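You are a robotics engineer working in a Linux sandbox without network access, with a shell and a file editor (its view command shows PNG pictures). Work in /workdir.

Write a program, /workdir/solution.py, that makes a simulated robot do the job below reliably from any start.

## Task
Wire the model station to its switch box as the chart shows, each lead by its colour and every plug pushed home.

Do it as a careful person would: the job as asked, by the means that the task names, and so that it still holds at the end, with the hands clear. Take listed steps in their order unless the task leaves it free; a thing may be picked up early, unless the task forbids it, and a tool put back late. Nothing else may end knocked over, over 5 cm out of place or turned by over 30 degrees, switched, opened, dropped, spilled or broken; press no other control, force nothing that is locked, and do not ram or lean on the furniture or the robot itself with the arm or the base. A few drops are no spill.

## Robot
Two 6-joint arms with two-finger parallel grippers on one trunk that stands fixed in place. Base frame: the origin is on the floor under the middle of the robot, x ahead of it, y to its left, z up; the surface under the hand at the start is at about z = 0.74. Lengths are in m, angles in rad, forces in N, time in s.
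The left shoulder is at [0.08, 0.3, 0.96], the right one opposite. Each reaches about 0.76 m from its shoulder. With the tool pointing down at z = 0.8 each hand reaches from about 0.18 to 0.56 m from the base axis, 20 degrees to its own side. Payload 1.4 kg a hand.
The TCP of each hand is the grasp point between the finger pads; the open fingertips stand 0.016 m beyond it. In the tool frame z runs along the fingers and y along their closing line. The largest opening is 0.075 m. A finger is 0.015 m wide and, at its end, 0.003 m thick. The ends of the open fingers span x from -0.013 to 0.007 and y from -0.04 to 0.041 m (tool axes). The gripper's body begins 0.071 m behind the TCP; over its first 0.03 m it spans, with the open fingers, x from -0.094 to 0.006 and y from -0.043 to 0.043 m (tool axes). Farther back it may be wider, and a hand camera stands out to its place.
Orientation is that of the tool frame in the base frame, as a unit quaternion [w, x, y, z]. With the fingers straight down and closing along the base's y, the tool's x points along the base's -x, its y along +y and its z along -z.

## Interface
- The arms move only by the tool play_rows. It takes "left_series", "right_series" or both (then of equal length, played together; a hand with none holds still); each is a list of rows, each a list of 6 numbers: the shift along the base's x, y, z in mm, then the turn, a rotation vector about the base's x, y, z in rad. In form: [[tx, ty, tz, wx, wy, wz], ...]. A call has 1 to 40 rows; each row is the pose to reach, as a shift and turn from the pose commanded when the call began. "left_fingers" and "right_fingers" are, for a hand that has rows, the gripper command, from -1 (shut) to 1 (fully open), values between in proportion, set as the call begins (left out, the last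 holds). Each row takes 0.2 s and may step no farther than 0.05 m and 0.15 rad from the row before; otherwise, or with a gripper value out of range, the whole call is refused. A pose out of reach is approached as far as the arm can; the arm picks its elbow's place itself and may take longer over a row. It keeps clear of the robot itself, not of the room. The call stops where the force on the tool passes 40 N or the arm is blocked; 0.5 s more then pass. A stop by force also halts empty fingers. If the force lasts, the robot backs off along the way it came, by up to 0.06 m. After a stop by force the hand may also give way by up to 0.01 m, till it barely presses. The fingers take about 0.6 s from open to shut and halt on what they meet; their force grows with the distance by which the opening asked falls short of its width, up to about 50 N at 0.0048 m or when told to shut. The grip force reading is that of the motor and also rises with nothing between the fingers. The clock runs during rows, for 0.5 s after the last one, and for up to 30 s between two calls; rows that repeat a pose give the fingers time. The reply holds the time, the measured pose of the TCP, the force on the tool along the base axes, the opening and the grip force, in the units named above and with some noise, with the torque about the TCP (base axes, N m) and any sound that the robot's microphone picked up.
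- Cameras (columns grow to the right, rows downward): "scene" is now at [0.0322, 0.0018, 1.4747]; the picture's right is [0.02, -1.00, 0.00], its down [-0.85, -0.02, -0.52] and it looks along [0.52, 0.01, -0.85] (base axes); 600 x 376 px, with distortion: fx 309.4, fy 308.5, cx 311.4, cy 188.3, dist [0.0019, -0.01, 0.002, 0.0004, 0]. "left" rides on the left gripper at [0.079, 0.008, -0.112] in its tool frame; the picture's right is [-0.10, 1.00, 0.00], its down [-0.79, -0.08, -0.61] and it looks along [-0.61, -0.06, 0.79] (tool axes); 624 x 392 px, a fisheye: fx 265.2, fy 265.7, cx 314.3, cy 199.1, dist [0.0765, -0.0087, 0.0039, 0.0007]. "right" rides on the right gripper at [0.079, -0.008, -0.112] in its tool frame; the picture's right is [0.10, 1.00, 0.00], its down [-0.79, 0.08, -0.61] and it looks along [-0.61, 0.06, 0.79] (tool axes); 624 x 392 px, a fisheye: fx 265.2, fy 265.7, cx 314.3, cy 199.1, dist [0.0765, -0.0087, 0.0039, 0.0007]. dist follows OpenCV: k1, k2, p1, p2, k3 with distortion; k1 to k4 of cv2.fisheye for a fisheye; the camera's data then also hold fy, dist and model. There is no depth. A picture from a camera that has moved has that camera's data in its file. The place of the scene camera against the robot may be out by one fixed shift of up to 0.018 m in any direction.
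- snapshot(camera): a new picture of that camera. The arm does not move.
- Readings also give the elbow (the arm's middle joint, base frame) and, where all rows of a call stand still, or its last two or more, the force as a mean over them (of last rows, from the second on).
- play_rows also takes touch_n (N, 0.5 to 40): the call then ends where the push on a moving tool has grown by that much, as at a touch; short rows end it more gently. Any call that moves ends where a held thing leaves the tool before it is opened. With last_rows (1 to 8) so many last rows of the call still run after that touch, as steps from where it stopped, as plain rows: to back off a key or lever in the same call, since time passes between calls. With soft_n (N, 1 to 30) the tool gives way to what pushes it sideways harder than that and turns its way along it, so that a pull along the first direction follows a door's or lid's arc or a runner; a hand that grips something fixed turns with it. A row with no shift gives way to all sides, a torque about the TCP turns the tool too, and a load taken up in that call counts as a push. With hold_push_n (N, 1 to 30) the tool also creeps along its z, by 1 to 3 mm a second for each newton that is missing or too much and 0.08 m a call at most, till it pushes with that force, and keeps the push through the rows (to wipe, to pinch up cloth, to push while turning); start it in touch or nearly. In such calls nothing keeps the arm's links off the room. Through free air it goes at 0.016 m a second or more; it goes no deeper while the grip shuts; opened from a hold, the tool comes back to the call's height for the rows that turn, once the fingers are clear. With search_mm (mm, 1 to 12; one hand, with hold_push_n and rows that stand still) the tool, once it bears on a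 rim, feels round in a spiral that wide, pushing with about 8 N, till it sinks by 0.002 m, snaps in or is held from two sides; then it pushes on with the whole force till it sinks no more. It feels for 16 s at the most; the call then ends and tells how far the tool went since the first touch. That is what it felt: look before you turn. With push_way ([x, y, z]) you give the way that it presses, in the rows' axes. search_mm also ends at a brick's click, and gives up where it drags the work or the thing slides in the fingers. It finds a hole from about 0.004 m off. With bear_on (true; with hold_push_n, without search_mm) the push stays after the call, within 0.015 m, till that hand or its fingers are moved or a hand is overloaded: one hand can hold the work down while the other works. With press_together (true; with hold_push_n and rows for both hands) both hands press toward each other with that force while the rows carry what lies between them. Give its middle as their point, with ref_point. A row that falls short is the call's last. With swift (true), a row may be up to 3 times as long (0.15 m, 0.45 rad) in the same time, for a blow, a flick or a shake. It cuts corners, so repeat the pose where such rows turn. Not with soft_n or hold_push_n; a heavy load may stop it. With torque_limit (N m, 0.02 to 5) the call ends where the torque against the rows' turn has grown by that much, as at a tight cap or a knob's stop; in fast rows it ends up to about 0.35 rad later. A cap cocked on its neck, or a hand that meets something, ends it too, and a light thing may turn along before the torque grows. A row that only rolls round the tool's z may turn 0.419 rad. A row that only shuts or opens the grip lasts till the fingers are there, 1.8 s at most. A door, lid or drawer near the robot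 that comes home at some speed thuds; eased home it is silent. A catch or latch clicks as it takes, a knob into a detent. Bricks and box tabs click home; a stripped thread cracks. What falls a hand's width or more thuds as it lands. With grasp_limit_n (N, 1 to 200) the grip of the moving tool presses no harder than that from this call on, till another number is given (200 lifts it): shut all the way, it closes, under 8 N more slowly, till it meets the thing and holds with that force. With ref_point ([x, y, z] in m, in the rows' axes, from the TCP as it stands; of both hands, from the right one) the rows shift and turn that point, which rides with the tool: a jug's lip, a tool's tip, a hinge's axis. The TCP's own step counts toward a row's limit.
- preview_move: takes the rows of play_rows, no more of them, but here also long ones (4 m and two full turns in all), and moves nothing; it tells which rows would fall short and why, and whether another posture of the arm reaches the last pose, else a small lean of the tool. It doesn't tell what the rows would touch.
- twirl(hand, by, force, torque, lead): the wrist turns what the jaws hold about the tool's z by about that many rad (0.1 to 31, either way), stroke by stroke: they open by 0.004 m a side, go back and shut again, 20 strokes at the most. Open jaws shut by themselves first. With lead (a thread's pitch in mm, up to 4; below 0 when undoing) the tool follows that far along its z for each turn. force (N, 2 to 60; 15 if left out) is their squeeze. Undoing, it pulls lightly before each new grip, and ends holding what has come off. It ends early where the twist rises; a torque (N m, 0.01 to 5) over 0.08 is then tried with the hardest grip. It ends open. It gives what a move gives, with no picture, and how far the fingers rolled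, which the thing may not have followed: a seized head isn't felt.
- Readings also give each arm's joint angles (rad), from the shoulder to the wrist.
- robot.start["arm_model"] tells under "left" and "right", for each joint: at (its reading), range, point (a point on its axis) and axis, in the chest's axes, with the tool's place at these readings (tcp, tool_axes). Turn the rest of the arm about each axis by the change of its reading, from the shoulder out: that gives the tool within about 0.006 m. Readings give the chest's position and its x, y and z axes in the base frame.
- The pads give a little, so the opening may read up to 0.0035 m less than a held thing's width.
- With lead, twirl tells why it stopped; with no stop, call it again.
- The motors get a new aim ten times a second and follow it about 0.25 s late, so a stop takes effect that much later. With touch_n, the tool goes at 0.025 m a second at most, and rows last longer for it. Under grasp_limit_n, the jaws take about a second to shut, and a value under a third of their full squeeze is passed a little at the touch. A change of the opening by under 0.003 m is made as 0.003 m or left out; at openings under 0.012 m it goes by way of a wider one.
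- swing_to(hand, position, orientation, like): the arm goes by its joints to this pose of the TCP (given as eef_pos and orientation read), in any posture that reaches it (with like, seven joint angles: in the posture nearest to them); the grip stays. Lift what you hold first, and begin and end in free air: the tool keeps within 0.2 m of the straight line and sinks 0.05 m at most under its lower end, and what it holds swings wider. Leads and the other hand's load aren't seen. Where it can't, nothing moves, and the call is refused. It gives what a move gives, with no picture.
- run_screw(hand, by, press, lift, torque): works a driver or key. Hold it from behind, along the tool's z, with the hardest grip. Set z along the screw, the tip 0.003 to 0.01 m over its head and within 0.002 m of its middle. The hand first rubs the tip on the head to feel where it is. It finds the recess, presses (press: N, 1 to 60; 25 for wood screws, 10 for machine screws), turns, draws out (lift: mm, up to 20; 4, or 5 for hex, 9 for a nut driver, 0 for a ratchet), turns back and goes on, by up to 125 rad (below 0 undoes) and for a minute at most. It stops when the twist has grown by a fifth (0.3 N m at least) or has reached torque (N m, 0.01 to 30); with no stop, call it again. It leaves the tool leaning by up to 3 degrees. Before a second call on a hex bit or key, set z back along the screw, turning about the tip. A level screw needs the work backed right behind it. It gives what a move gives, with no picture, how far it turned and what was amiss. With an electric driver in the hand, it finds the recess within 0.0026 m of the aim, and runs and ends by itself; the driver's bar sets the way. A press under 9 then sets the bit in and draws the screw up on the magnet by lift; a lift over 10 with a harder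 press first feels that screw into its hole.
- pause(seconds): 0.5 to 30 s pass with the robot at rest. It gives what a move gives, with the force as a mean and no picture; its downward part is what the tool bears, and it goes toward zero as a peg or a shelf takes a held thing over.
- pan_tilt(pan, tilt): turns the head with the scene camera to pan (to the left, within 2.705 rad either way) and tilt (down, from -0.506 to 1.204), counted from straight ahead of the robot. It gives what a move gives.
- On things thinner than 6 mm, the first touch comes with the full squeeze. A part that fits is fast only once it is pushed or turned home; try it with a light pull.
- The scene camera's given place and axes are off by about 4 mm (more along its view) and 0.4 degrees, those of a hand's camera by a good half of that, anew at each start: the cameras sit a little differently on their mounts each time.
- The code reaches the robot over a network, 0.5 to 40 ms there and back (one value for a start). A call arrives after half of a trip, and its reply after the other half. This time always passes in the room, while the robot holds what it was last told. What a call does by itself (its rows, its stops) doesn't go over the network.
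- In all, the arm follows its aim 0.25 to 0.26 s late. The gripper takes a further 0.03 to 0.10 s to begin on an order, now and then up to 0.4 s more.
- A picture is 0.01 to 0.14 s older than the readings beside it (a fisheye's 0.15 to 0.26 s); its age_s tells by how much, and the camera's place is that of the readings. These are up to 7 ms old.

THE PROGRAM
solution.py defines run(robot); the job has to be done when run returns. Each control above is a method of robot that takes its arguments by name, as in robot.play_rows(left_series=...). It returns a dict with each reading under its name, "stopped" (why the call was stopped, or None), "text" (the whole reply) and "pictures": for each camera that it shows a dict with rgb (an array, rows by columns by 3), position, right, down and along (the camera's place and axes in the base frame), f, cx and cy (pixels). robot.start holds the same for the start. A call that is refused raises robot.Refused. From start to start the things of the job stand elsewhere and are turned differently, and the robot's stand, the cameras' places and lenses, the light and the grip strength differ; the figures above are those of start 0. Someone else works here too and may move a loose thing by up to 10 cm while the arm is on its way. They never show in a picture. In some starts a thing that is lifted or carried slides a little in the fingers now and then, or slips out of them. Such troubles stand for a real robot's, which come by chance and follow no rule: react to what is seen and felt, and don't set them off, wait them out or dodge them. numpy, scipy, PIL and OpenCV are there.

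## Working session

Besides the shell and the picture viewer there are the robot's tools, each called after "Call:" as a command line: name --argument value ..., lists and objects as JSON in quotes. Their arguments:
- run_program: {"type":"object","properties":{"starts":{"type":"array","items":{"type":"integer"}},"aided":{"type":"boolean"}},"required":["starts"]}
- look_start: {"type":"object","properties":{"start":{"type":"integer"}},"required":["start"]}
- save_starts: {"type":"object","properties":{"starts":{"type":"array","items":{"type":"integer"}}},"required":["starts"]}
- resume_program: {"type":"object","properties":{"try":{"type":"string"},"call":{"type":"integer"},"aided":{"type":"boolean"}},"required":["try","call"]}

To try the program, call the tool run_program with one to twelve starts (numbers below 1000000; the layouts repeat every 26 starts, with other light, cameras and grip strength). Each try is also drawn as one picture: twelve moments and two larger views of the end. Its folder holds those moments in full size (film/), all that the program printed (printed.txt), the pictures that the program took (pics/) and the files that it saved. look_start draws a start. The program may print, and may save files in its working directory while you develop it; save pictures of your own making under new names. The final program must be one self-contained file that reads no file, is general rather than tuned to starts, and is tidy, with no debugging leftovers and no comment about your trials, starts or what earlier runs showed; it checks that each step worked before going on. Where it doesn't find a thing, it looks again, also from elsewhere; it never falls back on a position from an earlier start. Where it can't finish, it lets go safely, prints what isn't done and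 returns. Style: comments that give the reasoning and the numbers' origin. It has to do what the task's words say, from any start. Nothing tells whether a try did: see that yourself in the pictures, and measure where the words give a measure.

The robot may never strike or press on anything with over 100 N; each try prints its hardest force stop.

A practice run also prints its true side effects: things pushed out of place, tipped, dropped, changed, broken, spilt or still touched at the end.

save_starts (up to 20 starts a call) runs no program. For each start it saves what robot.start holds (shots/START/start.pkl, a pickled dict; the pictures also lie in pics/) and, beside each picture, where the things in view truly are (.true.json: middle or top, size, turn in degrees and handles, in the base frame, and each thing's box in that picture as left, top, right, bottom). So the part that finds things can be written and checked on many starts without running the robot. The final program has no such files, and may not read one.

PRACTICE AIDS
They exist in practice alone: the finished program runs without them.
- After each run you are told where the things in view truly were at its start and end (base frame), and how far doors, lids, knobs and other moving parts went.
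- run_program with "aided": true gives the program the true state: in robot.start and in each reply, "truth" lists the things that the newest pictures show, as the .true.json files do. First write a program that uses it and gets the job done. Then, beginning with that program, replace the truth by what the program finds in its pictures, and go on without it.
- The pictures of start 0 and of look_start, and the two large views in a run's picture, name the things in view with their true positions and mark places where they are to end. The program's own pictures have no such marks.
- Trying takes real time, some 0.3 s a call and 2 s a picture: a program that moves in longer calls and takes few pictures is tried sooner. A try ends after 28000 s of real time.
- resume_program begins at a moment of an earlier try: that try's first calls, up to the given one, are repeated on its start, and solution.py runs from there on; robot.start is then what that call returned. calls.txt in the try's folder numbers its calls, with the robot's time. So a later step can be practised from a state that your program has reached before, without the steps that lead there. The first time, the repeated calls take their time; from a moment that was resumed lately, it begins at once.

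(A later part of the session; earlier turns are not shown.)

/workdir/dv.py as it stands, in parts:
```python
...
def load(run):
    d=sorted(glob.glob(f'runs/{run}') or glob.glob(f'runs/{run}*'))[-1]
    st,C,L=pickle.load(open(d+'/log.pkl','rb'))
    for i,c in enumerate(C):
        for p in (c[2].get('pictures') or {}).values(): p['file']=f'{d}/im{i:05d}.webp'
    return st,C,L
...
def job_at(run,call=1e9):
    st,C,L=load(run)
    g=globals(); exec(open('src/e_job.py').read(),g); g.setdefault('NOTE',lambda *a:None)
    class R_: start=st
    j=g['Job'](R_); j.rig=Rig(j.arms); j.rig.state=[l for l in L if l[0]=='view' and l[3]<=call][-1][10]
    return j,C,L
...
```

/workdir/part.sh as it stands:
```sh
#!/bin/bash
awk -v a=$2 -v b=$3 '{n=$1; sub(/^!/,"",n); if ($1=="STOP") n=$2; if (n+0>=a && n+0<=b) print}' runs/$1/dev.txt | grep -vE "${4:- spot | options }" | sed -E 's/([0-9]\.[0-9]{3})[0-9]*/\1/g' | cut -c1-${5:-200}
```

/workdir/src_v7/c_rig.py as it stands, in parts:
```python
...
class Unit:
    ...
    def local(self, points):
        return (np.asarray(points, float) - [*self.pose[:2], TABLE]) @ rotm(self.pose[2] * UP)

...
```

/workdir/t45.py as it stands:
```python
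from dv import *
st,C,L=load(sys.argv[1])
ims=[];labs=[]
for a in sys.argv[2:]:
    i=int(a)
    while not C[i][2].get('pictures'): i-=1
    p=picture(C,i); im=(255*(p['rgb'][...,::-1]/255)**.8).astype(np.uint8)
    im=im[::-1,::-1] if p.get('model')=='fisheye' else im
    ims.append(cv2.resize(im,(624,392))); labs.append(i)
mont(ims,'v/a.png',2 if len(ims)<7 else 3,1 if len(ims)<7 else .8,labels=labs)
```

```bash
cd /workdir && cat > t99.py <<'E'
import re,glob,sys,collections
import numpy as np
rows=[]
for d in sorted(sum((glob.glob(f'runs/{a}_*') for a in sys.argv[1:]),[])):
    ins={}; mine=[]
    for s in open(d+'/dev.txt'):
        m=re.match(r'(\d+) grip \((\w+) (\d)\)',s)
        if m: pl=m[2]+m[3]
        m=re.match(r'(\d+) push (\d+) (\d+) \[(.*?)\] \[.*?\] (.*)',s)
        if m: last=(int(m[2]),int(m[3]),m[4],'snap' in m[5],'rock' in m[5])
        m=re.match(r'(\d+) poke .*\] (\S+) \[[^]]*\]\s*$',s)
        if m: face=float(m[2])
        m=re.match(r'(\d+) eased \[(.*?)\] (\S+) (.*) (\S+)$',s)
        if m: mine.append([d[5:],m[1],pl,last,m[2],face,float(m[5])])
        m=re.match(r'(\d+) inspect (\w+) (\d) \[(\S+)',s)
        if m: ins.setdefault(m[2]+m[3],[]).append(float(m[4]))
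    for r in mine: rows.append(r+[ins.get(r[2])])
print(len(rows),collections.Counter((r[3][0],r[3][3],r[3][4]) for r in rows))
print('inspect',collections.Counter(r[-1][-1] for r in rows if r[-1]))
print('headroom',np.percentile([r[6] for r in rows],[0,2,5,10,25,50]))
dep=[float(r[4].split()[0])-r[5] for r in rows]
print('depth',np.percentile(dep,[0,1,2,5,10,25,50,75,95]).round(1))
for r,d in zip(rows,dep):
    if r[3][0]>14 or d<12.5 or (r[0],r[2]) in (('021_start23','yellow0'),('021_start24','yellow0'),('020_start32','green0'),('022_start114','orange0')): print(*r,round(d,1))
E
python t99.py 020 021 022
```

```text
526 Counter({(11, True, False): 188, (14, True, True): 156, (14, True, False): 126, (23, False, True): 13, (17, True, True): 7, (17, False, True): 6, (17, True, False): 5, (18, True, True): 4, (20, False, True): 4, (22, False, True): 3, (19, False, True): 3, (21, True, True): 3, (18, False, True): 3, (20, True, True): 2, (21, False, True): 2, (25, False, True): 1})
inspect Counter({0.0: 426, 1.0: 34, 1.5: 21, 2.0: 19, 0.5: 16, 2.5: 1, 3.0: 1})
headroom [-6.5    0.2    1.625  2.7    4.3    5.8  ]
depth [ 3.7 10.3 11.1 11.6 12.1 12.6 13.2 13.6 14.2]
020_start27 1048 green0 (11, 22, '14.3 1.6 -4.0', True, False) 14.0 -0.4 -4.2 1.531 8.7 [0.0] 12.5
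020_start27 1103 green1 (14, 21, '14.3 1.4 -0.7', True, True) 13.7 -1.1 0.4 1.389 2.5 [0.0] 12.3
020_start27 1209 blue0 (14, 20, '13.4 2.5 2.7', True, False) 12.2 -0.5 2.8 -0.002377 5.1 [0.0] 12.2
020_start31 141 purple0 (14, 21, '13.8 -0.4 -0.2', True, False) 12.9 1.3 0.2 1.444 8.9 [0.0] 11.5
020_start31 771 green1 (14, 22, '13.9 0.2 0.3', True, False) 14.0 -0.4 0.7 1.879 7.4 [0.0] 12.1
020_start32 165 purple1 (18, 18, '14.5 -1.7 -1.2', True, True) 14.5 -1.1 -1.5 0.7274 6.8 [0.0, 0.0, 0.0, 0.0] 13.8
020_start32 438 red0 (14, 20, '13.6 2.0 -0.2', True, False) 13.2 -0.5 -0.3 0.975 8.6 [0.0, 0.0, 0.0, 0.0] 12.2
020_start32 659 green0 (22, 22, '13.9 1.8 -0.6', False, True) 13.2 -0.6 -1.0 0.5672 11.4 [2.5, 3.0, 2.0, 2.0, 2.0, 2.5, 1.5, 2.0, 2.0, 2.5, 1.5, 2.0, 2.0, 2.5, 1.5, 2.0, 1.5, 2.5, 1.5] 12.6
020_start32 676 green0 (23, 23, '14.9 3.2 0.6', False, True) 14.1 0.5 -0.2 0.5672 7.9 [2.5, 3.0, 2.0, 2.0, 2.0, 2.5, 1.5, 2.0, 2.0, 2.5, 1.5, 2.0, 2.0, 2.5, 1.5, 2.0, 1.5, 2.5, 1.5] 13.5
020_start32 703 green0 (23, 23, '14.3 3.2 -0.3', False, True) 13.9 1.0 -0.5 0.5672 7.5 [2.5, 3.0, 2.0, 2.0, 2.0, 2.5, 1.5, 2.0, 2.0, 2.5, 1.5, 2.0, 2.0, 2.5, 1.5, 2.0, 1.5, 2.5, 1.5] 13.3
020_start32 716 green0 (23, 23, '15.7 3.4 0.6', False, True) 15.8 1.1 -0.1 0.5672 8.7 [2.5, 3.0, 2.0, 2.0, 2.0, 2.5, 1.5, 2.0, 2.0, 2.5, 1.5, 2.0, 2.0, 2.5, 1.5, 2.0, 1.5, 2.5, 1.5] 15.2
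020_start32 937 blue1 (23, 23, '14.5 3.3 0.4', False, True) 14.3 1.2 -0.2 1.564 7.5 [2.0, 1.5, 1.0, 2.0] 12.7
020_start32 950 blue1 (23, 23, '14.9 2.9 0.3', False, True) 14.4 0.7 -0.2 1.564 7.8 [2.0, 1.5, 1.0, 2.0] 12.8
020_start32 995 blue1 (23, 23, '13.5 2.8 -0.1', False, True) 13.5 0.7 -0.2 1.564 7.7 [2.0, 1.5, 1.0, 2.0] 11.9
020_start32 1012 blue1 (23, 23, '15.4 3.4 0.7', False, True) 14.7 1.2 0.3 1.564 8.5 [2.0, 1.5, 1.0, 2.0] 13.1
020_start32 1059 blue1 (23, 23, '14.5 3.0 -0.2', False, True) 14.0 0.8 -0.5 1.564 7.3 [2.0, 1.5, 1.0, 2.0] 12.4
020_start32 1074 blue1 (23, 23, '15.8 3.2 1.2', False, True) 15.5 1.3 0.2 1.564 8.8 [2.0, 1.5, 1.0, 2.0] 13.9
020_start32 1117 blue1 (23, 23, '14.6 3.4 0.2', False, True) 13.8 1.2 -0.3 1.564 7.3 [2.0, 1.5, 1.0, 2.0] 12.2
020_start32 1131 blue1 (23, 23, '14.3 2.5 0.5', False, True) 13.9 0.1 0.3 1.564 7.1 [2.0, 1.5, 1.0, 2.0] 12.3
020_start35 420 orange1 (17, 19, '12.6 -4.3 -1.9', True, True) 12.7 -4.2 -1.4 -0.5323 -0.4 [0.0] 13.2
020_start35 433 orange1 (19, 19, '12.7 -1.8 -0.8', False, True) 12.4 -1.0 -0.5 -0.5323 5.3 [0.0] 12.9
020_start35 516 red0 (11, 23, '14.1 -0.1 -0.5', True, False) 12.9 1.3 -0.1 1.499 7.8 [2.0, 0.5, 2.0, 0.0] 11.4
020_start35 900 blue0 (25, 25, '12.4 -1.2 -1.0', False, True) 11.9 -1.4 -0.3 -0.0001483 6.9 [0.0] 11.9
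020_start37 138 purple0 (11, 20, '13.5 -0.0 -0.0', True, False) 13.3 1.7 0.0 0.8033 6.9 [0.0] 12.5
020_start38 253 purple1 (17, 19, '14.7 -1.7 -3.0', True, False) 14.2 0.5 -3.9 1.107 5.3 [0.0] 13.1
020_start38 679 yellow1 (11, 18, '13.9 0.5 0.0', True, False) 13.6 -0.1 0.3 1.342 9.2 [0.0] 12.3
020_start54 766 yellow0 (14, 16, '13.7 1.5 3.3', True, True) 13.1 1.0 2.3 0.7794 4.9 [0.0] 12.3
020_start54 846 yellow1 (14, 17, '12.9 -0.3 0.3', True, True) 12.6 -1.1 0.1 0.222 1.0 [0.0] 12.4
020_start54 859 yellow1 (17, 17, '14.3 0.1 -0.2', False, True) 13.9 0.5 -0.5 0.222 6.6 [0.0] 13.7
020_start60 108 purple0 (14, 17, '13.7 -0.8 -0.3', True, False) 13.0 0.3 0.1 1.129 0.6 [0.0] 11.9
020_start60 119 purple0 (17, 17, '15.8 -1.4 0.3', False, True) 15.3 -1.0 0.1 1.129 5.9 [0.0] 14.2
020_start60 223 black0 (11, 18, '14.2 -1.4 -0.2', True, False) 13.1 0.0 -0.5 0.9638 2.7 [0.0] 12.1
020_start60 683 red1 (14, 21, '13.9 1.0 -0.1', True, True) 13.2 -1.6 -0.2 0.8756 5.0 [0.0] 12.3
020_start60 788 yellow1 (11, 19, '12.3 1.2 -0.8', True, False) 12.9 -1.0 -0.7 0.9023 3.0 [0.0] 12.0
020_start60 1007 blue1 (14, 23, '13.7 0.9 -0.2', True, False) 13.3 -1.0 0.1 1.123 3.6 [1.0] 12.2
020_start68 132 purple0 (11, 19, '13.1 1.4 0.2', True, False) 12.3 1.8 0.7 0.7585 2.8 None 11.5
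020_start68 235 black0 (11, 21, '14.7 0.3 -1.0', True, False) 13.6 0.1 -0.6 1.171 2.4 None 12.4
020_start68 354 orange0 (14, 22, '12.5 1.9 0.3', True, False) 11.7 1.4 1.1 0.5106 2.7 None 11.2
020_start68 483 red0 (14, 17, '15.4 1.4 1.1', True, True) 13.9 -1.0 0.8 1.603 0.6 None 12.3
020_start68 493 red0 (17, 17, '15.6 2.9 0.7', False, True) 14.2 -0.4 -0.3 1.603 5.7 None 12.6
020_start71 137 purple0 (18, 18, '14.3 -1.4 3.3', True, True) 12.7 0.5 2.6 1.739 -1.2 [0.0, 0.0] 11.0
020_start71 146 purple0 (17, 17, '15.3 -2.1 0.3', False, True) 14.4 -0.2 -0.3 1.739 5.1 [0.0, 0.0] 12.7
020_start71 265 black0 (17, 19, '16.3 -2.2 3.4', True, True) 14.7 -0.9 3.0 1.935 2.0 [0.0, 0.0] 12.8
020_start71 479 red0 (11, 19, '13.5 -1.6 -0.5', True, False) 12.5 -1.3 -0.1 1.378 2.7 [0.0, 0.0] 11.1
020_start71 585 yellow0 (11, 21, '13.4 -0.6 0.1', True, False) 12.7 0.0 0.3 0.2439 0.5 [0.0, 0.0, 0.0] 12.5
020_start71 598 yellow0 (20, 20, '15.1 -2.2 -1.5', False, True) 14.5 -0.3 -1.0 0.2439 6.2 [0.0, 0.0, 0.0] 14.3
020_start71 682 yellow1 (14, 19, '13.5 -1.3 -1.0', True, True) 13.0 -1.3 -0.1 0.6914 3.6 [0.0, 0.0] 12.3
020_start71 1211 blue0 (17, 22, '13.8 -2.9 -1.5', True, True) 13.3 -0.8 -0.5 0.919 5.4 [0.0, 0.0] 12.4
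020_start73 161 purple0 (11, 21, '13.1 2.2 -0.6', True, False) 12.4 3.3 0.1 1.283 14.8 [0.0, 0.0] 11.1
020_start73 397 orange0 (14, 22, '13.0 2.5 -1.4', True, False) 13.4 1.4 -0.5 1.17 7.3 [0.0, 0.0] 12.2
020_start73 565 red0 (14, 16, '15.2 -0.3 1.2', True, True) 13.9 -1.6 0.7 2.079 5.6 [0.0, 0.0] 11.8
020_start73 987 blue0 (20, 20, '14.3 2.4 0.6', True, True) 13.6 0.7 0.1 0.2429 4.5 [1.0] 13.4
020_start73 1130 blue1 (18, 18, '14.2 3.6 -0.3', True, True) 14.1 2.6 -1.0 0.6261 4.6 [1.0] 13.5
021_start15 539 red0 (11, 22, '12.9 -1.7 -0.9', True, False) 12.8 -1.6 -0.5 0.8517 11.2 [0.0] 11.9
021_start15 908 green1 (14, 22, '13.5 -2.7 -1.1', True, True) 12.4 -2.0 0.1 1.294 3.7 [0.0] 11.1
021_start20 470 red0 (14, 21, '13.5 -2.0 -1.6', True, True) 13.2 -1.7 -0.7 0.7639 8.0 [0.0] 12.4
021_start20 687 green0 (14, 22, '13.1 -2.7 -1.0', True, True) 12.7 -1.8 -0.5 0.9256 5.5 [0.0] 11.8
021_start20 798 blue0 (14, 22, '13.2 -3.5 -1.3', True, True) 12.4 -2.3 -0.9 0.5358 17.8 [0.0] 11.9
021_start23 710 yellow0 (17, 20, '14.2 1.9 0.6', True, True) 13.3 2.3 0.5 1.294 6.4 [3.5, 3.5, 3.5, 3.0, 3.0] 12.0
021_start23 1023 blue1 (23, 23, '11.5 3.1 -1.1', False, True) 11.2 0.7 0.3 1.087 7.3 [1.0] 10.1
021_start23 1040 blue1 (23, 23, '12.4 1.9 -1.4', False, True) 11.8 -0.4 -0.0 1.087 6.3 [1.0] 10.7
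021_start24 324 black1 (17, 21, '14.3 -0.8 -1.3', True, False) 13.7 0.5 0.1 1.262 5.8 [2.0] 12.4
021_start24 487 red0 (14, 20, '14.0 -1.4 -0.0', True, True) 13.4 -1.5 0.4 0.9562 8.0 [0.0] 12.4
021_start24 598 yellow0 (21, 21, '12.7 -2.1 -1.4', True, True) 11.8 -1.8 -0.7 1.069 7.6 [0.5] 10.7
021_start25 335 black1 (14, 21, '14.3 -1.4 0.3', True, False) 13.9 0.1 0.3 1.455 5.3 [1.0] 12.4
021_start25 559 red0 (14, 21, '14.3 2.2 -0.1', True, True) 12.9 -0.2 -0.6 0.6054 10.7 [0.0] 12.3
021_start39 105 purple0 (11, 23, '13.3 0.7 -0.3', True, False) 13.3 1.1 -0.3 0.8272 4.3 [0.0] 12.5
021_start39 154 purple1 (11, 20, '14.4 0.7 -0.7', True, False) 13.6 1.2 -0.1 1.615 5.2 [0.0] 12.0
021_start39 284 black1 (14, 21, '13.9 1.8 0.3', True, False) 13.7 1.1 0.8 1.662 6.6 [0.0, 2.0] 12.0
021_start39 336 orange0 (14, 23, '13.2 1.2 -0.6', True, False) 13.2 1.1 -0.1 1.105 5.5 [0.0] 12.1
021_start39 444 red0 (14, 16, '13.8 1.3 0.5', True, True) 13.1 -0.4 0.2 0.64 7.2 [0.0] 12.5
021_start58 436 red0 (14, 20, '13.7 2.4 0.9', True, True) 12.9 0.1 0.3 0.5314 7.2 [0.0] 12.4
021_start58 705 green1 (17, 23, '13.6 0.8 -0.2', True, False) 13.4 -1.6 -0.2 1.74 6.0 [0.0] 11.7
021_start70 462 red0 (11, 23, '13.2 -0.2 -0.8', True, False) 13.3 -0.2 -0.9 1.034 8.3 [0.0] 12.3
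021_start70 567 yellow0 (14, 23, '12.9 -0.8 -1.0', True, True) 12.4 -1.2 -0.4 0.858 8.5 [0.0] 11.5
021_start70 616 yellow1 (14, 21, '13.9 -0.4 -0.7', True, False) 12.9 -1.8 -0.7 0.4723 5.6 [0.0] 12.4
021_start70 882 blue1 (11, 22, '12.5 -0.6 -0.3', True, False) 13.8 -0.2 -0.0 1.54 5.9 [1.0] 12.3
021_start83 145 purple0 (14, 21, '13.8 -0.8 0.0', True, False) 13.8 0.1 0.0 1.336 10.1 [0.0] 12.5
021_start83 910 blue1 (14, 19, '14.0 0.3 -0.0', True, False) 13.7 -0.4 -0.0 1.259 5.5 [1.0] 12.4
021_start94 147 purple0 (11, 19, '14.1 0.3 0.5', True, False) 13.1 0.1 0.9 1.29 4.9 [0.0, 0.0, 0.0, 0.0] 11.8
021_start94 296 black0 (20, 20, '14.1 1.3 -0.9', False, True) 13.3 0.5 -0.2 0.3065 5.6 [0.0, 0.0, 0.0, 0.0, 0.0] 13.0
021_start94 489 orange0 (11, 22, '13.9 1.5 -0.7', True, False) 13.0 1.4 -0.2 0.8178 5.1 [0.0, 0.0, 0.0, 0.0] 12.2
021_start94 536 orange1 (11, 19, '13.3 0.9 0.1', True, False) 13.0 2.1 0.2 0.6581 6.4 [0.0, 0.0, 0.0, 0.0] 12.3
021_start94 701 yellow0 (18, 18, '6.7 3.8 0.2', False, True) 3.4 1.6 -0.1 -0.2578 18.2 [0.0, 0.0, 0.0, 0.0, 0.0, 0.0, 0.0, 0.0, 0.0, 0.0, 0.0, 0.0, 0.0, 0.0, 0.0, 0.0, 0.0, 0.0, 0.0] 3.7
021_start94 881 green0 (21, 21, '12.6 3.0 3.9', True, True) 10.5 -1.1 3.4 -0.04619 -0.8 [0.0, 0.0, 0.0, 0.0] 10.5
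021_start94 893 green0 (21, 21, '14.7 3.8 -0.0', False, True) 13.1 -0.3 -0.8 -0.04619 5.7 [0.0, 0.0, 0.0, 0.0] 13.1
021_start94 948 green1 (14, 25, '14.2 2.3 0.5', True, True) 13.5 -1.4 0.3 1.23 7.7 [0.0, 0.0, 0.0, 0.0] 12.3
021_start94 1064 blue0 (11, 22, '13.0 1.7 2.2', True, False) 11.5 -0.6 2.2 0.1704 3.4 [0.0, 0.0, 0.0, 0.0] 11.3
021_start94 1116 blue1 (17, 22, '13.3 2.8 0.3', True, False) 13.3 -1.5 -0.6 1.38 8.1 [0.0, 0.0, 0.0, 0.0] 11.9
021_start97 135 purple0 (18, 18, '13.3 -2.0 2.4', True, True) 11.4 -0.0 1.9 2.217 -0.8 [0.0] 9.2
021_start97 144 purple0 (18, 18, '15.0 -2.8 -0.1', False, True) 14.0 -0.6 -1.0 2.217 6.0 [0.0] 11.8
021_start97 279 black0 (17, 19, '15.7 -5.1 3.8', True, True) 14.1 -3.4 3.5 1.241 0.3 [0.0] 12.9
021_start97 290 black0 (19, 19, '15.1 -3.9 1.6', False, True) 14.0 -1.9 0.9 1.241 6.0 [0.0] 12.8
021_start97 511 red0 (17, 19, '13.1 -2.1 -1.3', True, False) 12.3 -1.0 -0.6 0.2092 1.7 [0.0] 12.1
021_start97 564 red1 (14, 20, '11.3 -1.5 -1.0', True, True) 10.7 -1.2 -0.1 0.4803 -1.4 [0.0] 10.2
021_start97 576 red1 (20, 20, '13.2 -1.3 -2.0', False, True) 12.8 -0.5 -0.8 0.4803 5.8 [0.0] 12.3
021_start97 740 yellow1 (11, 19, '12.6 -1.2 -1.2', True, False) 13.0 -2.1 -0.3 0.7407 4.1 [0.0] 12.3
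021_start97 795 green0 (11, 22, '13.0 -1.6 0.1', True, False) 11.8 -1.0 0.7 -0.007102 1.3 [0.0] 11.8
021_start97 966 blue0 (14, 22, '12.8 -3.0 0.3', True, False) 12.1 -2.1 1.2 -0.001005 0.8 [0.0] 12.1
021_start97 980 blue0 (22, 22, '12.4 -3.7 -1.6', False, True) 11.8 -1.5 -0.4 -0.001005 4.9 [0.0] 11.8
021_start97 1029 blue1 (11, 22, '13.7 -0.9 -0.8', True, False) 13.6 -1.0 0.1 1.129 6.0 [0.0] 12.5
022_start104 462 red0 (14, 20, '13.7 -1.0 -0.4', True, False) 13.6 -1.3 -0.0 1.172 7.7 [0.0] 12.4
022_start104 725 green1 (11, 22, '14.4 -1.2 -0.7', True, False) 13.8 -0.8 -0.1 1.451 4.8 [0.0] 12.3
022_start107 414 orange0 (14, 18, '14.0 0.6 -0.4', True, True) 13.3 0.9 -0.4 1.667 1.5 [0.0] 11.6
022_start110 732 green1 (14, 23, '13.6 0.7 -0.6', True, True) 12.9 -1.6 -0.3 1.429 3.9 [0.0] 11.5
022_start112 109 purple0 (14, 17, '13.3 -0.2 0.6', True, True) 12.3 0.7 1.2 0.5329 0.1 [0.0] 11.8
022_start112 120 purple0 (17, 17, '15.8 -1.0 -1.0', False, True) 15.0 -0.4 -0.6 0.5329 5.8 [0.0] 14.5
022_start112 227 black0 (14, 18, '14.7 -2.0 -0.3', True, True) 13.0 -0.6 0.0 0.5589 5.1 [0.0] 12.4
022_start112 281 black1 (14, 22, '13.9 -0.7 -0.4', True, True) 13.5 0.2 -0.2 1.014 6.0 [2.0] 12.5
022_start112 337 orange0 (11, 19, '14.0 -0.5 0.0', True, False) 13.1 -0.1 0.2 0.9837 3.5 [0.0] 12.1
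022_start114 354 orange0 (14, 21, '15.2 -5.0 0.1', True, True) 15.0 -2.1 -0.5 1.779 1.6 [0.0] 13.2
022_start114 566 yellow0 (17, 17, '10.0 2.6 2.7', False, True) 8.7 1.9 2.9 1.253 -4.4 [0.0] 7.4
022_start114 576 yellow0 (11, 18, '12.4 1.1 0.5', True, False) 13.3 0.2 -0.3 1.253 7.8 [0.0] 12.0
022_start120 135 purple0 (11, 19, '12.4 1.5 -0.6', True, False) 12.6 1.6 0.2 1.404 0.8 [0.0] 11.2
022_start120 147 purple0 (19, 19, '14.6 1.3 -1.0', False, True) 13.9 0.6 -0.2 1.404 5.7 [0.0] 12.5
022_start120 390 orange0 (14, 22, '14.1 1.9 -0.3', True, False) 13.1 0.9 0.3 0.7268 2.4 [0.0] 12.4
022_start120 650 yellow0 (14, 19, '14.9 1.5 1.5', True, True) 12.8 -0.7 1.3 0.63 1.3 [0.0] 12.2
022_start120 764 green0 (21, 21, '14.8 4.3 2.7', True, True) 12.6 0.5 2.6 0.3882 -0.7 [0.0] 12.2
022_start120 778 green0 (21, 21, '16.8 3.9 -0.1', False, True) 15.3 -0.0 -0.7 0.3882 5.8 [0.0] 14.9
022_start120 905 blue0 (20, 22, '13.7 4.2 3.5', True, True) 11.5 0.5 3.1 0.2759 -3.0 [0.0] 11.2
022_start120 922 blue0 (22, 22, '16.3 3.9 -0.1', False, True) 15.0 -0.5 -1.0 0.2759 5.3 [0.0] 14.7
022_start120 974 blue1 (17, 21, '13.6 5.1 -2.6', True, True) 12.9 1.6 -3.2 0.5471 1.1 [1.0] 12.4
022_start121 328 orange0 (11, 18, '15.1 -0.8 -0.1', True, False) 14.0 0.3 0.2 1.705 4.4 [0.0] 12.3
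022_start121 437 red0 (11, 21, '13.5 -1.4 -0.4', True, False) 13.2 -2.2 -0.1 0.9151 7.4 [0.0] 12.3
022_start121 488 red1 (11, 19, '14.3 -0.2 -0.4', True, False) 13.2 -1.4 0.5 1.168 3.9 [0.0] 12.0
022_start121 652 green0 (14, 23, '13.0 -1.4 -0.6', True, False) 12.6 -2.0 0.1 1.236 5.9 [0.0] 11.4
022_start121 706 green1 (14, 20, '14.4 -1.2 -0.7', True, True) 13.5 -1.7 0.5 1.517 6.1 [0.0] 12.0
022_start123 148 purple0 (18, 18, '10.8 -2.2 4.4', False, True) 9.0 0.0 4.0 2.224 -6.5 [0.0] 6.8
022_start123 156 purple0 (14, 17, '14.5 -2.0 0.0', True, True) 13.6 -1.0 -0.8 2.224 6.3 [0.0] 11.4
022_start123 526 black1 (17, 28, '14.8 -4.6 6.9', True, True) 14.4 -3.0 6.7 0.8437 11.1 [1.0] 13.6
022_start123 762 red0 (14, 19, '14.0 -2.5 -0.2', True, True) 13.2 -1.1 0.4 1.387 2.8 [0.0] 11.8
022_start123 1135 yellow1 (14, 19, '12.5 -1.3 -2.0', True, False) 12.6 -1.6 -1.2 0.8326 6.6 [0.0] 11.8
022_start123 1232 green0 (11, 22, '13.8 -2.4 1.1', True, False) 12.5 -1.8 1.7 0.006659 2.6 [0.0] 12.5
022_start123 1318 green1 (14, 23, '13.2 -2.4 -5.1', True, True) 13.2 -0.8 -4.6 0.7726 2.6 [0.0] 12.4
022_start127 140 purple0 (14, 17, '14.4 1.9 1.6', True, True) 12.6 2.0 2.3 1.349 -1.2 [0.0] 11.3
022_start127 152 purple0 (20, 20, '13.2 0.6 -1.4', False, True) 12.7 0.2 -0.4 1.349 7.9 [0.0] 11.4
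022_start127 712 yellow1 (14, 18, '13.5 0.2 0.3', True, False) 13.1 -2.2 -0.1 1.143 6.2 [0.0] 12.0
022_start127 768 green0 (11, 22, '14.0 -1.0 0.3', True, False) 13.4 -1.9 0.4 1.343 6.2 [0.0] 12.1
022_start128 487 red0 (11, 20, '13.5 -1.0 -0.2', True, False) 13.3 -1.3 0.1 0.9888 10.1 [0.0] 12.3
022_start128 863 blue1 (14, 19, '13.7 -1.1 -0.6', True, True) 13.3 -1.9 -0.5 1.383 3.7 [1.0] 11.9
022_start129 143 purple0 (14, 18, '14.6 -1.3 -0.4', True, True) 13.8 -0.3 -0.3 1.338 7.4 [0.0] 12.5
022_start129 729 green1 (14, 22, '13.6 1.0 -0.2', True, True) 14.1 -0.0 0.3 1.689 4.7 [0.0] 12.4
```

```bash
cd /workdir && cat > t100.py <<'E'
from dv import *
for d in sorted(glob.glob(f'runs/{sys.argv[1]}_*')):
    j,C,L=job_at(d[5:])
    for i,(n,k,r) in enumerate(C):
        if r.get('stopped') or 'out of reach' in r.get('text',''):
            s='left' if 'left_series' in k or k.get('hand')=='left' else 'right'
            rows=k.get(s+'_series',[[0]*6])
            prev=next(c[2] for c in C[i-1::-1] if s+'_eef_pos' in c[2])
            print(d[-3:],i,n[:5],s[0],str(r['stopped'])[:40],'rows',len(rows),np.round(rows[-1][:3]),'from',np.round(prev[s+'_eef_pos'],3),'at',np.round(r[s+'_eef_pos'],3),'loc',j.rig.box.local(np.array(r[s+'_eef_pos'])).round(3),np.round(r[s+'_force']))
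E
python t100.py 022; ./part.sh 022_start120 825 850 spot 170
```

```text
107 429 play_ r stopped in row 1 (right hand): the force rows 6 [0. 0. 0.] from [ 0.308 -0.261  0.758] at [ 0.309 -0.263  0.757] loc [-0.065 -0.22   0.017] [-1.  1.  1.]
107 461 play_ r stopped in row 10 (right hand): the forc rows 13 [-82.  -2. -43.] from [ 0.439 -0.238  0.803] at [ 0.435 -0.237  0.809] loc [ 0.062 -0.198  0.069] [-1. -0.  2.]
107 654 play_ l stopped in row 3 (left hand): the force  rows 6 [0. 0. 0.] from [0.305 0.18  0.761] at [0.31  0.177 0.762] loc [-0.049  0.219  0.022] [-1.  0. -0.]
107 863 play_ l stopped in row 1 (left hand): the force  rows 6 [0. 0. 0.] from [0.385 0.191 0.762] at [0.387 0.191 0.763] loc [0.028 0.231 0.023] [ 2. -1.  0.]
109 532 play_ l stopped in row 2 (left hand): the force  rows 6 [0. 0. 0.] from [0.341 0.261 0.756] at [0.343 0.26  0.757] loc [-0.025  0.203  0.017] [-0. -0.  0.]
109 656 play_ l stopped in row 1 (left hand): the force  rows 6 [0. 0. 0.] from [0.243 0.294 0.758] at [0.241 0.294 0.758] loc [-0.126  0.238  0.018] [-5. -1. 11.]
110 805 play_ r stopped in row 6 (right hand): the force rows 6 [0. 0. 0.] from [0.282 0.178 0.759] at [0.282 0.18  0.76 ] loc [-0.08   0.226  0.02 ] [ 0. -0.  0.]
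112 421 play_ l None rows 13 [-54.  16. -16.] from [0.247 0.137 0.865] at [0.207 0.15  0.855] loc [-0.108  0.197  0.115] [-0.  1. -0.]
120 665 play_ l stopped in row 5 (left hand): the force  rows 6 [0. 0. 0.] from [0.312 0.298 0.763] at [0.317 0.296 0.765] loc [0.012 0.236 0.025] [ 0. -0.  1.]
123 281 play_ r stopped in row 4 (right hand): the force rows 6 [0. 0. 0.] from [ 0.36  -0.31   0.762] at [ 0.361 -0.31   0.764] loc [ 0.055 -0.244  0.023] [0. 1. 0.]
123 707 play_ l None rows 16 [-46.  29. -17.] from [0.25  0.161 0.868] at [0.208 0.189 0.852] loc [-0.12   0.247  0.112] [ 1.  0. -0.]
123 1249 play_ l None rows 1 [-1.  2. 17.] from [0.283 0.18  0.777] at [0.283 0.181 0.782] loc [-0.045  0.242  0.042] [-1.  1. -4.]
129 771 play_ l None rows 6 [0. 0. 0.] from [0.624 0.221 0.759] at [0.627 0.222 0.762] loc [0.263 0.266 0.022] [0. 0. 0.]
827 poke [0.000 0.000] [-1.2 0.4 0.6] [7.9 1.4 0.5] [10.4 2.5 0.1] 1.63 [-10.6 1.5 0.1]
828 push 11 25 [14.8 3.2 0.3] [-11.7 -0.1 2.0] : snap 
830 eased [14.5 0.7 0.1] 0.010 : snap 5.4
832 options ((blue 3.6) (blue 3))
834 options ((blue 3) (blue 3))
834 grip (blue 0) blue left body 0.008 [-7.0 0.0 -10.0] True [0.568 0.410 0.746] -66 (0 0 0 1 0 0) hoist
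836 hover [0.577 0.404 0.746] [0.400 -0.916 -0.000] 0.913
838 plug [0.579 0.399 0.736] [-66.3 3.6] -10.47 0.909 
844 down [3.4 0.9 8.5] [-3.3 -0.5 2.9]
!844 blue0: a finger has landed on something
!844 None: out of reach
!844 None: out of reach
844 options ((blue 3))
846 options ((blue 3.6) (blue 7))
846 grip (blue 0) blue left body 0.008 [-7.0 0.0 20.0] True [0.523 0.399 0.746] -64 (0 0 0 0 0 0) hoist
848 hover [0.535 0.391 0.746] [0.414 -0.909 -0.000] 0.993
850 plug [0.534 0.391 0.748] [-65.6 -1.9] 2.262 0.980 
```

```bash
cd /workdir && python - <<'E'
from dv import *
st,C,L=load('022_start107')
for i in (429,461,654): print(i,C[i][2]['stopped'],C[i][1].keys(),[C[i][2][s+'_finger_gap'] for s in ('left','right')])
E
./part.sh 022_start107 418 475 spot 150; ./part.sh 022_start107 520 555 spot 150; grep -n "def grip" -A22 src/b_arm.py; grep -n "def play" -A48 src/b_arm.py
```

```text
429 stopped in row 1 (right hand): the force on the tool passed its limit at 40 N (the readings are from after the stop); the commanded pose is now the measured one dict_keys(['right_series', 'right_fingers']) [0.0749, 0.0188]
461 stopped in row 10 (right hand): the force on the tool passed its limit at 48 N (the readings are from after the stop); the commanded pose is now the measured one dict_keys(['right_series']) [0.0749, 0.0]
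654 stopped in row 3 (left hand): the force on the tool passed its limit at 40 N (the readings are from after the stop); the commanded pose is now the measured one dict_keys(['left_series', 'left_fingers']) [0.0106, 0.0749]
418 options ((orange 5.2))
418 grip (orange 1) orange right body 0.008 [35.0 10.0 30.0] True [0.319 -0.249 0.746] 1 (3 2 5 8 1 2) 
420 hover [0.319 -0.250 0.746] [0.999 0.015 -0.000] 0.896
422 plug [0.318 -0.250 0.746] [2.3 -0.7] 0.729 0.877 
429 down [-0.566 -0.551 -0.787] [-0.5 -0.9 4.2]
STOP 430 ['stopped in row 1 (right hand): the force on the tool passed its limit at 40 N (the readings are from after the stop); the commanded pose is
432 held [-0.009 0.000 0.022] [-0.821 0.000 0.570] 0.010
447 touch [-8.6 13.4 -9.0] [-9.7 -0.6 -1.0]
448 nose [-0.009 0.000 0.022] [-0.019 -0.000 0.026] -12 True 
461 poke [0.000 0.000] [-0.348 0.151 -0.545] [5.1 -0.6 0.5] [5.2 -0.4 0.5] 1.379 [-12.2 0.3 0.5]
STOP 462 ['stopped in row 10 (right hand): the force on the tool passed its limit at 48 N (the readings are from after the stop); the commanded pose i
!463 orange1: the fingers do not hold the plug by its cord (0.0 m)
524 down [-2.3 0.3 -0.4] [-1.8 0.1 3.7]
526 held [-0.009 -0.000 0.017] [-0.817 -0.000 0.575] 0.010
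526 bed (green 0) ([0.397 0.229 0.746] -81.6) 0.822
539 options ((green 7.5))
539 grip (red 0) green left cord 0.008 [0.0 0.0 170.0] False [0.445 0.195 0.746] -86 (0 0 0 1 0 0) 
541 hover [0.440 0.197 0.746] [0.052 -0.998 -0.000] 0.993
543 plug [0.441 0.198 0.738] [-86.7 0.8] -7.255 0.961 
550 down [0.0 -0.1 3.5] [-1.2 0.0 7.6]
!551 red0: the fingers do not hold the plug by its cord (0.000 m)
553 options ((red 8.9) (red 3.2))
555 options ((red 8.9) (red 1.9))
555 grip (red 0) red left body 0.008 [15.0 0.0 0.0] True [0.283 0.133 0.746] -65 (0 0 0 1 0 0) hoist
219:    def grip(self, opening):
220-        for _ in range(2):  # a stop by force halts the fingers too
221-            if self.play([self.command], opening=opening, hold=5):  # 1.2 s: the fingers may begin 0.5 s late
222-                break
223-
224-    def path(self, poses):
225-        """Commands that lead through tool poses on straight lines."""
226-        p0, q, commands = self.pose()[0], self.q, []
227-        for p, R in poses:
228-            end = self.angles(p, R)
229-            if end is None:
230-                raise Setback("out of reach")
231-            start, n = q, int(np.ceil(max(np.linalg.norm(p - p0) / 0.04, np.abs(end - q).max() / 0.4)))
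232-            for k in np.arange(1, n) / n:
233-                # The turn follows the joints, so that the wrist goes round the way it can.
234-                between = start + (end - start) * k
235-                q = self.angles(p0 + (p - p0) * k, self.pose(between)[1], between)
236-                commands.append(between if q is None or self.chain.room(q) < 0 else q)
237-            commands.append(end)
238-            q, p0 = end, p
239-        return commands
240-
241-    def go(self, poses, **options):
158:    def play(self, commands, opening=None, step=0.04, hold=1, **options):
159-        """Runs the joints through these commands, step m a row at most. False if the robot stopped it."""
160-        path, last = [], self.command
161-        for q in commands:
162-            n = 1
163-            while True:
164-                qs = [last + (q - last) * k / n for k in range(n + 1)]
165-                poses = [self.chain.pose(x) for x in qs]
166-                # 0.13 rad leaves a margin to the 0.15 rad that a row may turn.
167-                excess = max(max(np.linalg.norm(b[0] - a[0]) / step, np.linalg.norm(rotv(b[1] @ a[1].T)) / 0.13)
168-                             for a, b in zip(poses, poses[1:]))
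169-                if excess <= 1:
170-                    break
171-                n = int(np.ceil(n * excess))
172-            path += list(zip(qs[1:], poses[1:]))
173-            last = q
174-        path += path[-1:] * hold
175-        self.still = hold >= 2
176-        if opening is not None:
177-            self.shut = opening == 0
178-            options[self.side + "_fingers"] = float(np.clip(2 * opening / 0.075 - 1, -1, 1))
179-        while path:
180-            p0, R0 = self.chain.pose(self.command)
181-            # Rotation vectors stay unambiguous while a call turns by well under half a turn.
182-            count = next((k for k, (_, (_, R)) in enumerate(path[:40]) if np.trace(R @ R0.T) < -0.5), 40)
183-            rows = [np.r_[1000 * (p - p0), rotv(R @ R0.T)].round(5).tolist() for _, (p, R) in path[:count]]
184-            self.read(self.robot.play_rows(**{self.side + "_series": rows}, **options))
185-            self.sounds += "".join(self.reply["text"].partition("heard")[2].splitlines()[:1])
186-            TRACE(self, path[len(rows) - 1][0])
187-            done = len(rows)
188-            if self.reply["stopped"] or "out of reach" in self.reply["text"]:
189-                self.adrift = True
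190-                # A row that the robot reaches only with a small lean of the tool ends the call, but counts as played.
191-                short = re.search(r"\(row (\d+):.*short by ([\d.]+) m and ([\d.]+) rad", self.reply["text"])
192-                if self.reply["stopped"] or not short or float(short[2]) > 0.003 or float(short[3]) > 0.1:
193-                    self.command, self.bend = self.q.copy(), np.zeros(6)
194-                    return False
195-                done = int(short[1])
196-            self.command, path = path[done - 1][0], path[done:]
197-        return True
198-
199-    def swing(self, p, R):
200-        """The one move that takes a whole pose and not a shift, after which the command is known again."""
201-        q, like = self.near(p, R), np.zeros(7)
202-        like[JOINTS] = q
203-        p, R = self.chain.pose(q)
204-        self.read(self.robot.swing_to(hand=self.side, position=p.tolist(), like=like.tolist(),
205-                                      orientation=np.roll(Rotation.from_matrix(R).as_quat(), 1).tolist()))
206-        self.adrift = bool(self.reply["stopped"])
```

```bash
cd /workdir && for r in runs/019_* runs/02[012]_*; do awk -v r=${r#runs/} '/ grip \(/ {on=($7=="cord"||$7=="pin"); if(on) s=r" "$1" "$5" "$7" "$9" "$10" "$11} on&&/ plug \[/ {s=s" e="$8} on&&/ down /{s=s" "$3" "$4" "$5} on&&/ held /{print s" HELD "$NF; on=0} on&&/^!/{print s" "substr($0,length($0)-24); on=0}' $r/dev.txt; done | head -50; python t45.py 022_start129 733 735 745 748 763 773
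```

```text
019_start28 1000 black pin [0.0 10.0 0.0]  plug is not where it was
019_start28 1005 black pin [0.0 10.0 0.0] e=-2.58 [-0.1403 -0.2292 0.4046] e plug by its pin (0.0 m)
019_start28 1021 black pin [0.0 10.0 0.0]  plug is not where it was
019_start28 1023 black cord [0.0 10.0 0.0] e=-9.796 [-4.7 -0.2 17.1] r has landed on something
019_start28 1056 black cord [0.0 -20.0 -180.0] e=-5.656 [5.2 -8.7 37.3] r has landed on something
019_start28 1071 black cord [0.0 -20.0 -180.0] e=12.67 [8.3 -4.2 25.7] r has landed on something
019_start28 1104 black pin [0.0 10.0 -20.0] e=-1.102 [-0.5662 -0.5519 0.2657] e plug by its pin (0.0 m)
019_start28 1121 black cord [15.0 20.0 -10.0]  plug is not where it was
019_start28 1144 black cord [0.0 -20.0 170.0] e=4.376 [6.2 4.5 45.8] r has landed on something
019_start29 293 black pin [0.0000 0.0000 0.0000] e=1.22 [0.5720 -0.2860 -0.7040] HELD 0.002
019_start29 431 black pin [0.0000 0.0000 0.0000] e=4.101 [-0.8 -1.6 -3.2] HELD 0.002
019_start34 655 blue pin [0.0000 0.0000 0.0000] e=-2.114 [0.5 -0.9 7.0] r has landed on something
019_start34 683 blue pin [0.0000 0.0000 0.0000] e=-4.941 [-0.1 -0.6 13.6] r has landed on something
019_start34 876 blue cord [0.0000 0.0000 0.0000] e=1.721 [0.5359 -0.1951 0.5523] HELD 0.0041
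019_start34 900 blue cord [15.0 -10.0 -180.0] e=-0.9333 lue1: the arm was stopped
019_start34 915 blue cord [15.0 -10.0 -180.0] e=-0.4892 lue1: the arm was stopped
019_start34 934 blue pin [0.0000 0.0000 0.0000] e=3.799 [-1.4 0.8 -3.2] HELD 0.0022
019_start45 721 purple cord [15.0 0.0 0.0] e=-1.87 [-0.8 -0.1 2.8] HELD 0.005
019_start47 1008 green pin [0.0 0.0 -180.0] e=2.031 [1.1 -0.2 -0.6] HELD 0.0108
019_start47 1177 black cord [0.0 20.0 0.0]  plug is not where it was
019_start47 1239 black cord [0.0 20.0 0.0]  plug is not where it was
019_start47 1302 black cord [0.0 20.0 0.0]  plug is not where it was
019_start47 1391 black pin [0.0 30.0 0.0]  plug is not where it was
019_start47 1509 black cord [0.0 20.0 0.0]  plug is not where it was
020_start37 296 orange pin [0.0000 0.0000 0.0000] e=4.609 [-3.3 -2.0 -3.9] HELD 0.0019
020_start54 347 orange cord [0.0000 0.0000 0.0000] e=3.918 [-1.8 0.4 -3.8] HELD 0.0053
020_start71 602 yellow pin [0.0 0.0 -10.0] e=-0.7562 [-5.8 -0.8 3.1] HELD 0.0111
020_start71 1128 green pin [35.0 0.0 0.0] e=0.1452 [1.3 -0.9 -0.1] HELD 0.0021
020_start71 1428 green pin [15.0 0.0 0.0] e=-13.38  plug is not where it was
020_start71 1435 green pin [15.0 0.0 -180.0] e=11.95 [0.1171 0.5711 0.6976] HELD 0.0108
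020_start71 1457 green cord [15.0 -10.0 -180.0] e=19.47 [-6.2 -4.6 -4.8]  plug by its cord (0.0 m)
020_start71 1487 green cord [35.0 0.0 -170.0] e=-1.249 [0.0 1.6 2.1]  plug by its cord (0.0 m)
020_start73 323 orange cord [0.0000 0.0000 0.0000] e=4.542 [-1.4 -0.5 -3.7] HELD 0.0045
020_start73 481 green pin [0.0000 0.0000 0.0000] e=1.608 [-0.2 -1.0 -0.3] HELD 0.0019
020_start73 883 blue cord [35.0 10.0 0.0] e=-2.43  out of this grip's reach
020_start73 904 blue pin [35.0 10.0 10.0] e=-5.127 [0.7 -0.7 5.8] HELD 0.0019
021_start15 594 yellow pin [0.0000 0.0000 0.0000] e=1.984 [-0.6 -0.2 -2.5] HELD 0.0019
021_start15 831 green pin [0.0000 0.0000 0.0000] e=-0.1119 [-0.2752 0.2294 0.9612] HELD 0.0019
021_start20 167 black cord [0.0000 0.0000 0.0000] e=1.763 [0.4379 0.5279 0.3247] HELD 0.0053
021_start25 371 orange pin [0.0000 0.0000 0.0000] e=4.225 [-2.1 -1.4 -2.6] HELD 0.0019
021_start70 752 blue cord [35.0 10.0 0.0] e=-7.231 [-0.0 0.6 4.3] HELD 0.0043
022_start107 539 green cord [0.0 0.0 170.0] e=-7.255 [0.0 -0.1 3.5] ug by its cord (0.0007 m)
022_start109 491 red cord [0.0000 0.0000 0.0000] e=2.434 [-1.0 -0.2 0.8] HELD 0.0048
022_start110 221 black pin [0.0000 0.0000 0.0000] e=3.524 [-0.0 -0.5 -2.8] HELD 0.002
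022_start112 489 red cord [35.0 -20.0 0.0] e=-1.85 [-0.6 0.2 1.0]  plug by its cord (0.0 m)
022_start112 505 red cord [35.0 0.0 -20.0] e=0.5573 [-1.1 0.2 -0.9]  plug by its cord (0.0 m)
022_start112 521 red pin [0.0 -20.0 0.0] e=1.435 [-0.4 0.7 -2.3] HELD 0.0021
022_start120 510 red pin [0.0 10.0 20.0] e=-0.3369 [0.8750 0.4957 0.8529] HELD 0.0019
022_start123 889 green cord [15.0 0.0 0.0] e=-0.1925 [-0.4 0.2 1.6] HELD 0.0043
022_start123 1139 green cord [0.0 0.0 10.0] e=2.857 [-0.5 0.3 -2.8] HELD 0.0047
```

```bash
cd /workdir && ./part.sh 022_start129 730 800 spot 150; ./part.sh 022_start112 485 535 spot 150; python t45.py 022_start129 734 762; cp v/a.png v/b.png; python t45.py 022_start112 492 508; python -c "
import cv2,numpy as np
cv2.imwrite('v/a.png',np.vstack([cv2.imread('v/b.png'),cv2.imread('v/a.png')]))"; grep -n "^BODY\|^PIN\|^CONE\|^FINGER\|^RADIUS\|^LYING" src/*.py | head
```

```text
731 options ((blue 12.2) (blue 10.1))
731 options ((blue 12.2) (blue 10.1))
731 grip (blue 0) blue left cord 0.008 [35.0 10.0 0.0] False [0.618 0.188 0.746] -90 (0 0 1 1 0 0) 
733 hover [0.619 0.196 0.746] [-0.077 -0.997 -0.000] 0.999
735 plug [0.620 0.190 0.740] [-93.3 3.2] -6.393 0.969 
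742 down [0.6 -0.1 1.8] [0.5 0.9 3.3]
!743 blue0: the fingers do not hold the plug by its cord (0.0 m)
745 options ((blue 12.2))
745 options ((blue 12.2))
745 grip (blue 0) blue left cord 0.008 [35.0 20.0 0.0] False [0.656 0.187 0.746] -92 (0 1 1 1 0 0) 
747 hover [0.657 0.192 0.746] [-0.085 -0.996 -0.000] 0.995
749 plug [0.658 0.179 0.733] [-94.5 1.1] -12.56 0.995 
756 down [1.3 -0.8 6.3] [0.5 1.6 7.8]
!756 blue0: a finger has landed on something
759 options ((blue 14.1) (blue 16.2))
759 options ((blue 14.1) (blue 16.2))
759 grip (blue 0) blue left cord 0.008 [35.0 10.0 0.0] False [0.611 0.192 0.746] -93 (0 0 12 12 0 0) 
761 hover [0.616 0.195 0.746] [-0.060 -0.998 -0.000] 0.999
763 plug [0.616 0.191 0.740] [-93.7 -0.6] -5.35 0.980 
770 down [0.051 0.035 0.584] [0.8 -0.2 4.7]
!771 blue0: the fingers do not hold the plug by its cord (0.0 m)
STOP 772 ["left hand out of reach, approached as far as the arm can: row 1 (row 1: the arm can't take that pose from this posture; short by 0.0 m and 
774 options ((blue 16.2))
774 options ((blue 16.2))
774 grip (blue 0) blue left cord 0.008 [35.0 20.0 0.0] False [0.653 0.191 0.746] -92 (0 0 1 1 0 0) 
778 hover [0.657 0.193 0.746] [-0.079 -0.996 0.000] 0.999
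780 plug [0.658 0.180 0.735] [-94.4 3.7] -11.51 0.970 
787 down [1.5 0.4 6.0] [4.0 0.4 4.7]
789 held [-0.028 -0.000 0.041] [-0.818 -0.000 0.574] 0.004
789 bed (blue 0) ([0.522 0.255 0.746] 0) 2.11
485 eased [13.3 0.5 -0.5] 0.010 : snap 5.1
489 options ((red 10.7))
489 grip (red 1) red left cord 0.008 [35.0 -20.0 0.0] False [0.426 0.199 0.746] 27 (12 10 1 2 0 0) 
491 hover [0.426 0.195 0.745] [0.887 0.460 -0.001] 0.945
493 plug [0.426 0.195 0.745] [27.9 6.4] -1.85 0.876 
500 down [-0.6 0.2 1.0] [-4.3 1.2 8.4]
!501 red1: the fingers do not hold the plug by its cord (0.0 m)
505 options ((red 14.3))
505 grip (red 1) red left cord 0.008 [35.0 0.0 -20.0] False [0.426 0.194 0.746] 19 (12 7 5 3 0 0) 
507 hover [0.427 0.195 0.745] [0.941 0.336 0.002] 0.880
509 plug [0.424 0.195 0.747] [21.9 4.5] 0.557 0.859 
516 down [-1.1 0.2 -0.9] [-0.9 0.0 4.7]
!517 red1: the fingers do not hold the plug by its cord (0.0 m)
521 options ((red 15.8))
521 grip (red 1) red left pin 0.008 [0.0 -20.0 0.0] False [0.427 0.194 0.746] 24 (12 12 2 5 0 0) 
523 hover [0.427 0.194 0.746] [0.923 0.383 0.000] 0.828
525 plug [0.426 0.195 0.748] [21.4 -4.8] 1.435 0.806 
532 down [-0.4 0.7 -2.3] [0.3 -1.0 4.1]
534 held [0.009 0.000 0.010] [-1.000 -0.000 0.000] 0.002
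534 bed (red 1) ([0.434 0.255 0.746] 0) 0.728
src/b_arm.py:10:FINGER = np.array([[0.0065, 0.002, 0.015], [-0.004, 0.002, 0.015], [0.007, 0.007, -0.008],
src/d_plug.py:4:PIN, BODY, CONE, RADIUS = 0.014, 0.024, 0.012, 0.006  # a plug's parts, measured in close pictures
src/d_plug.py:5:LYING = TABLE + RADIUS
```

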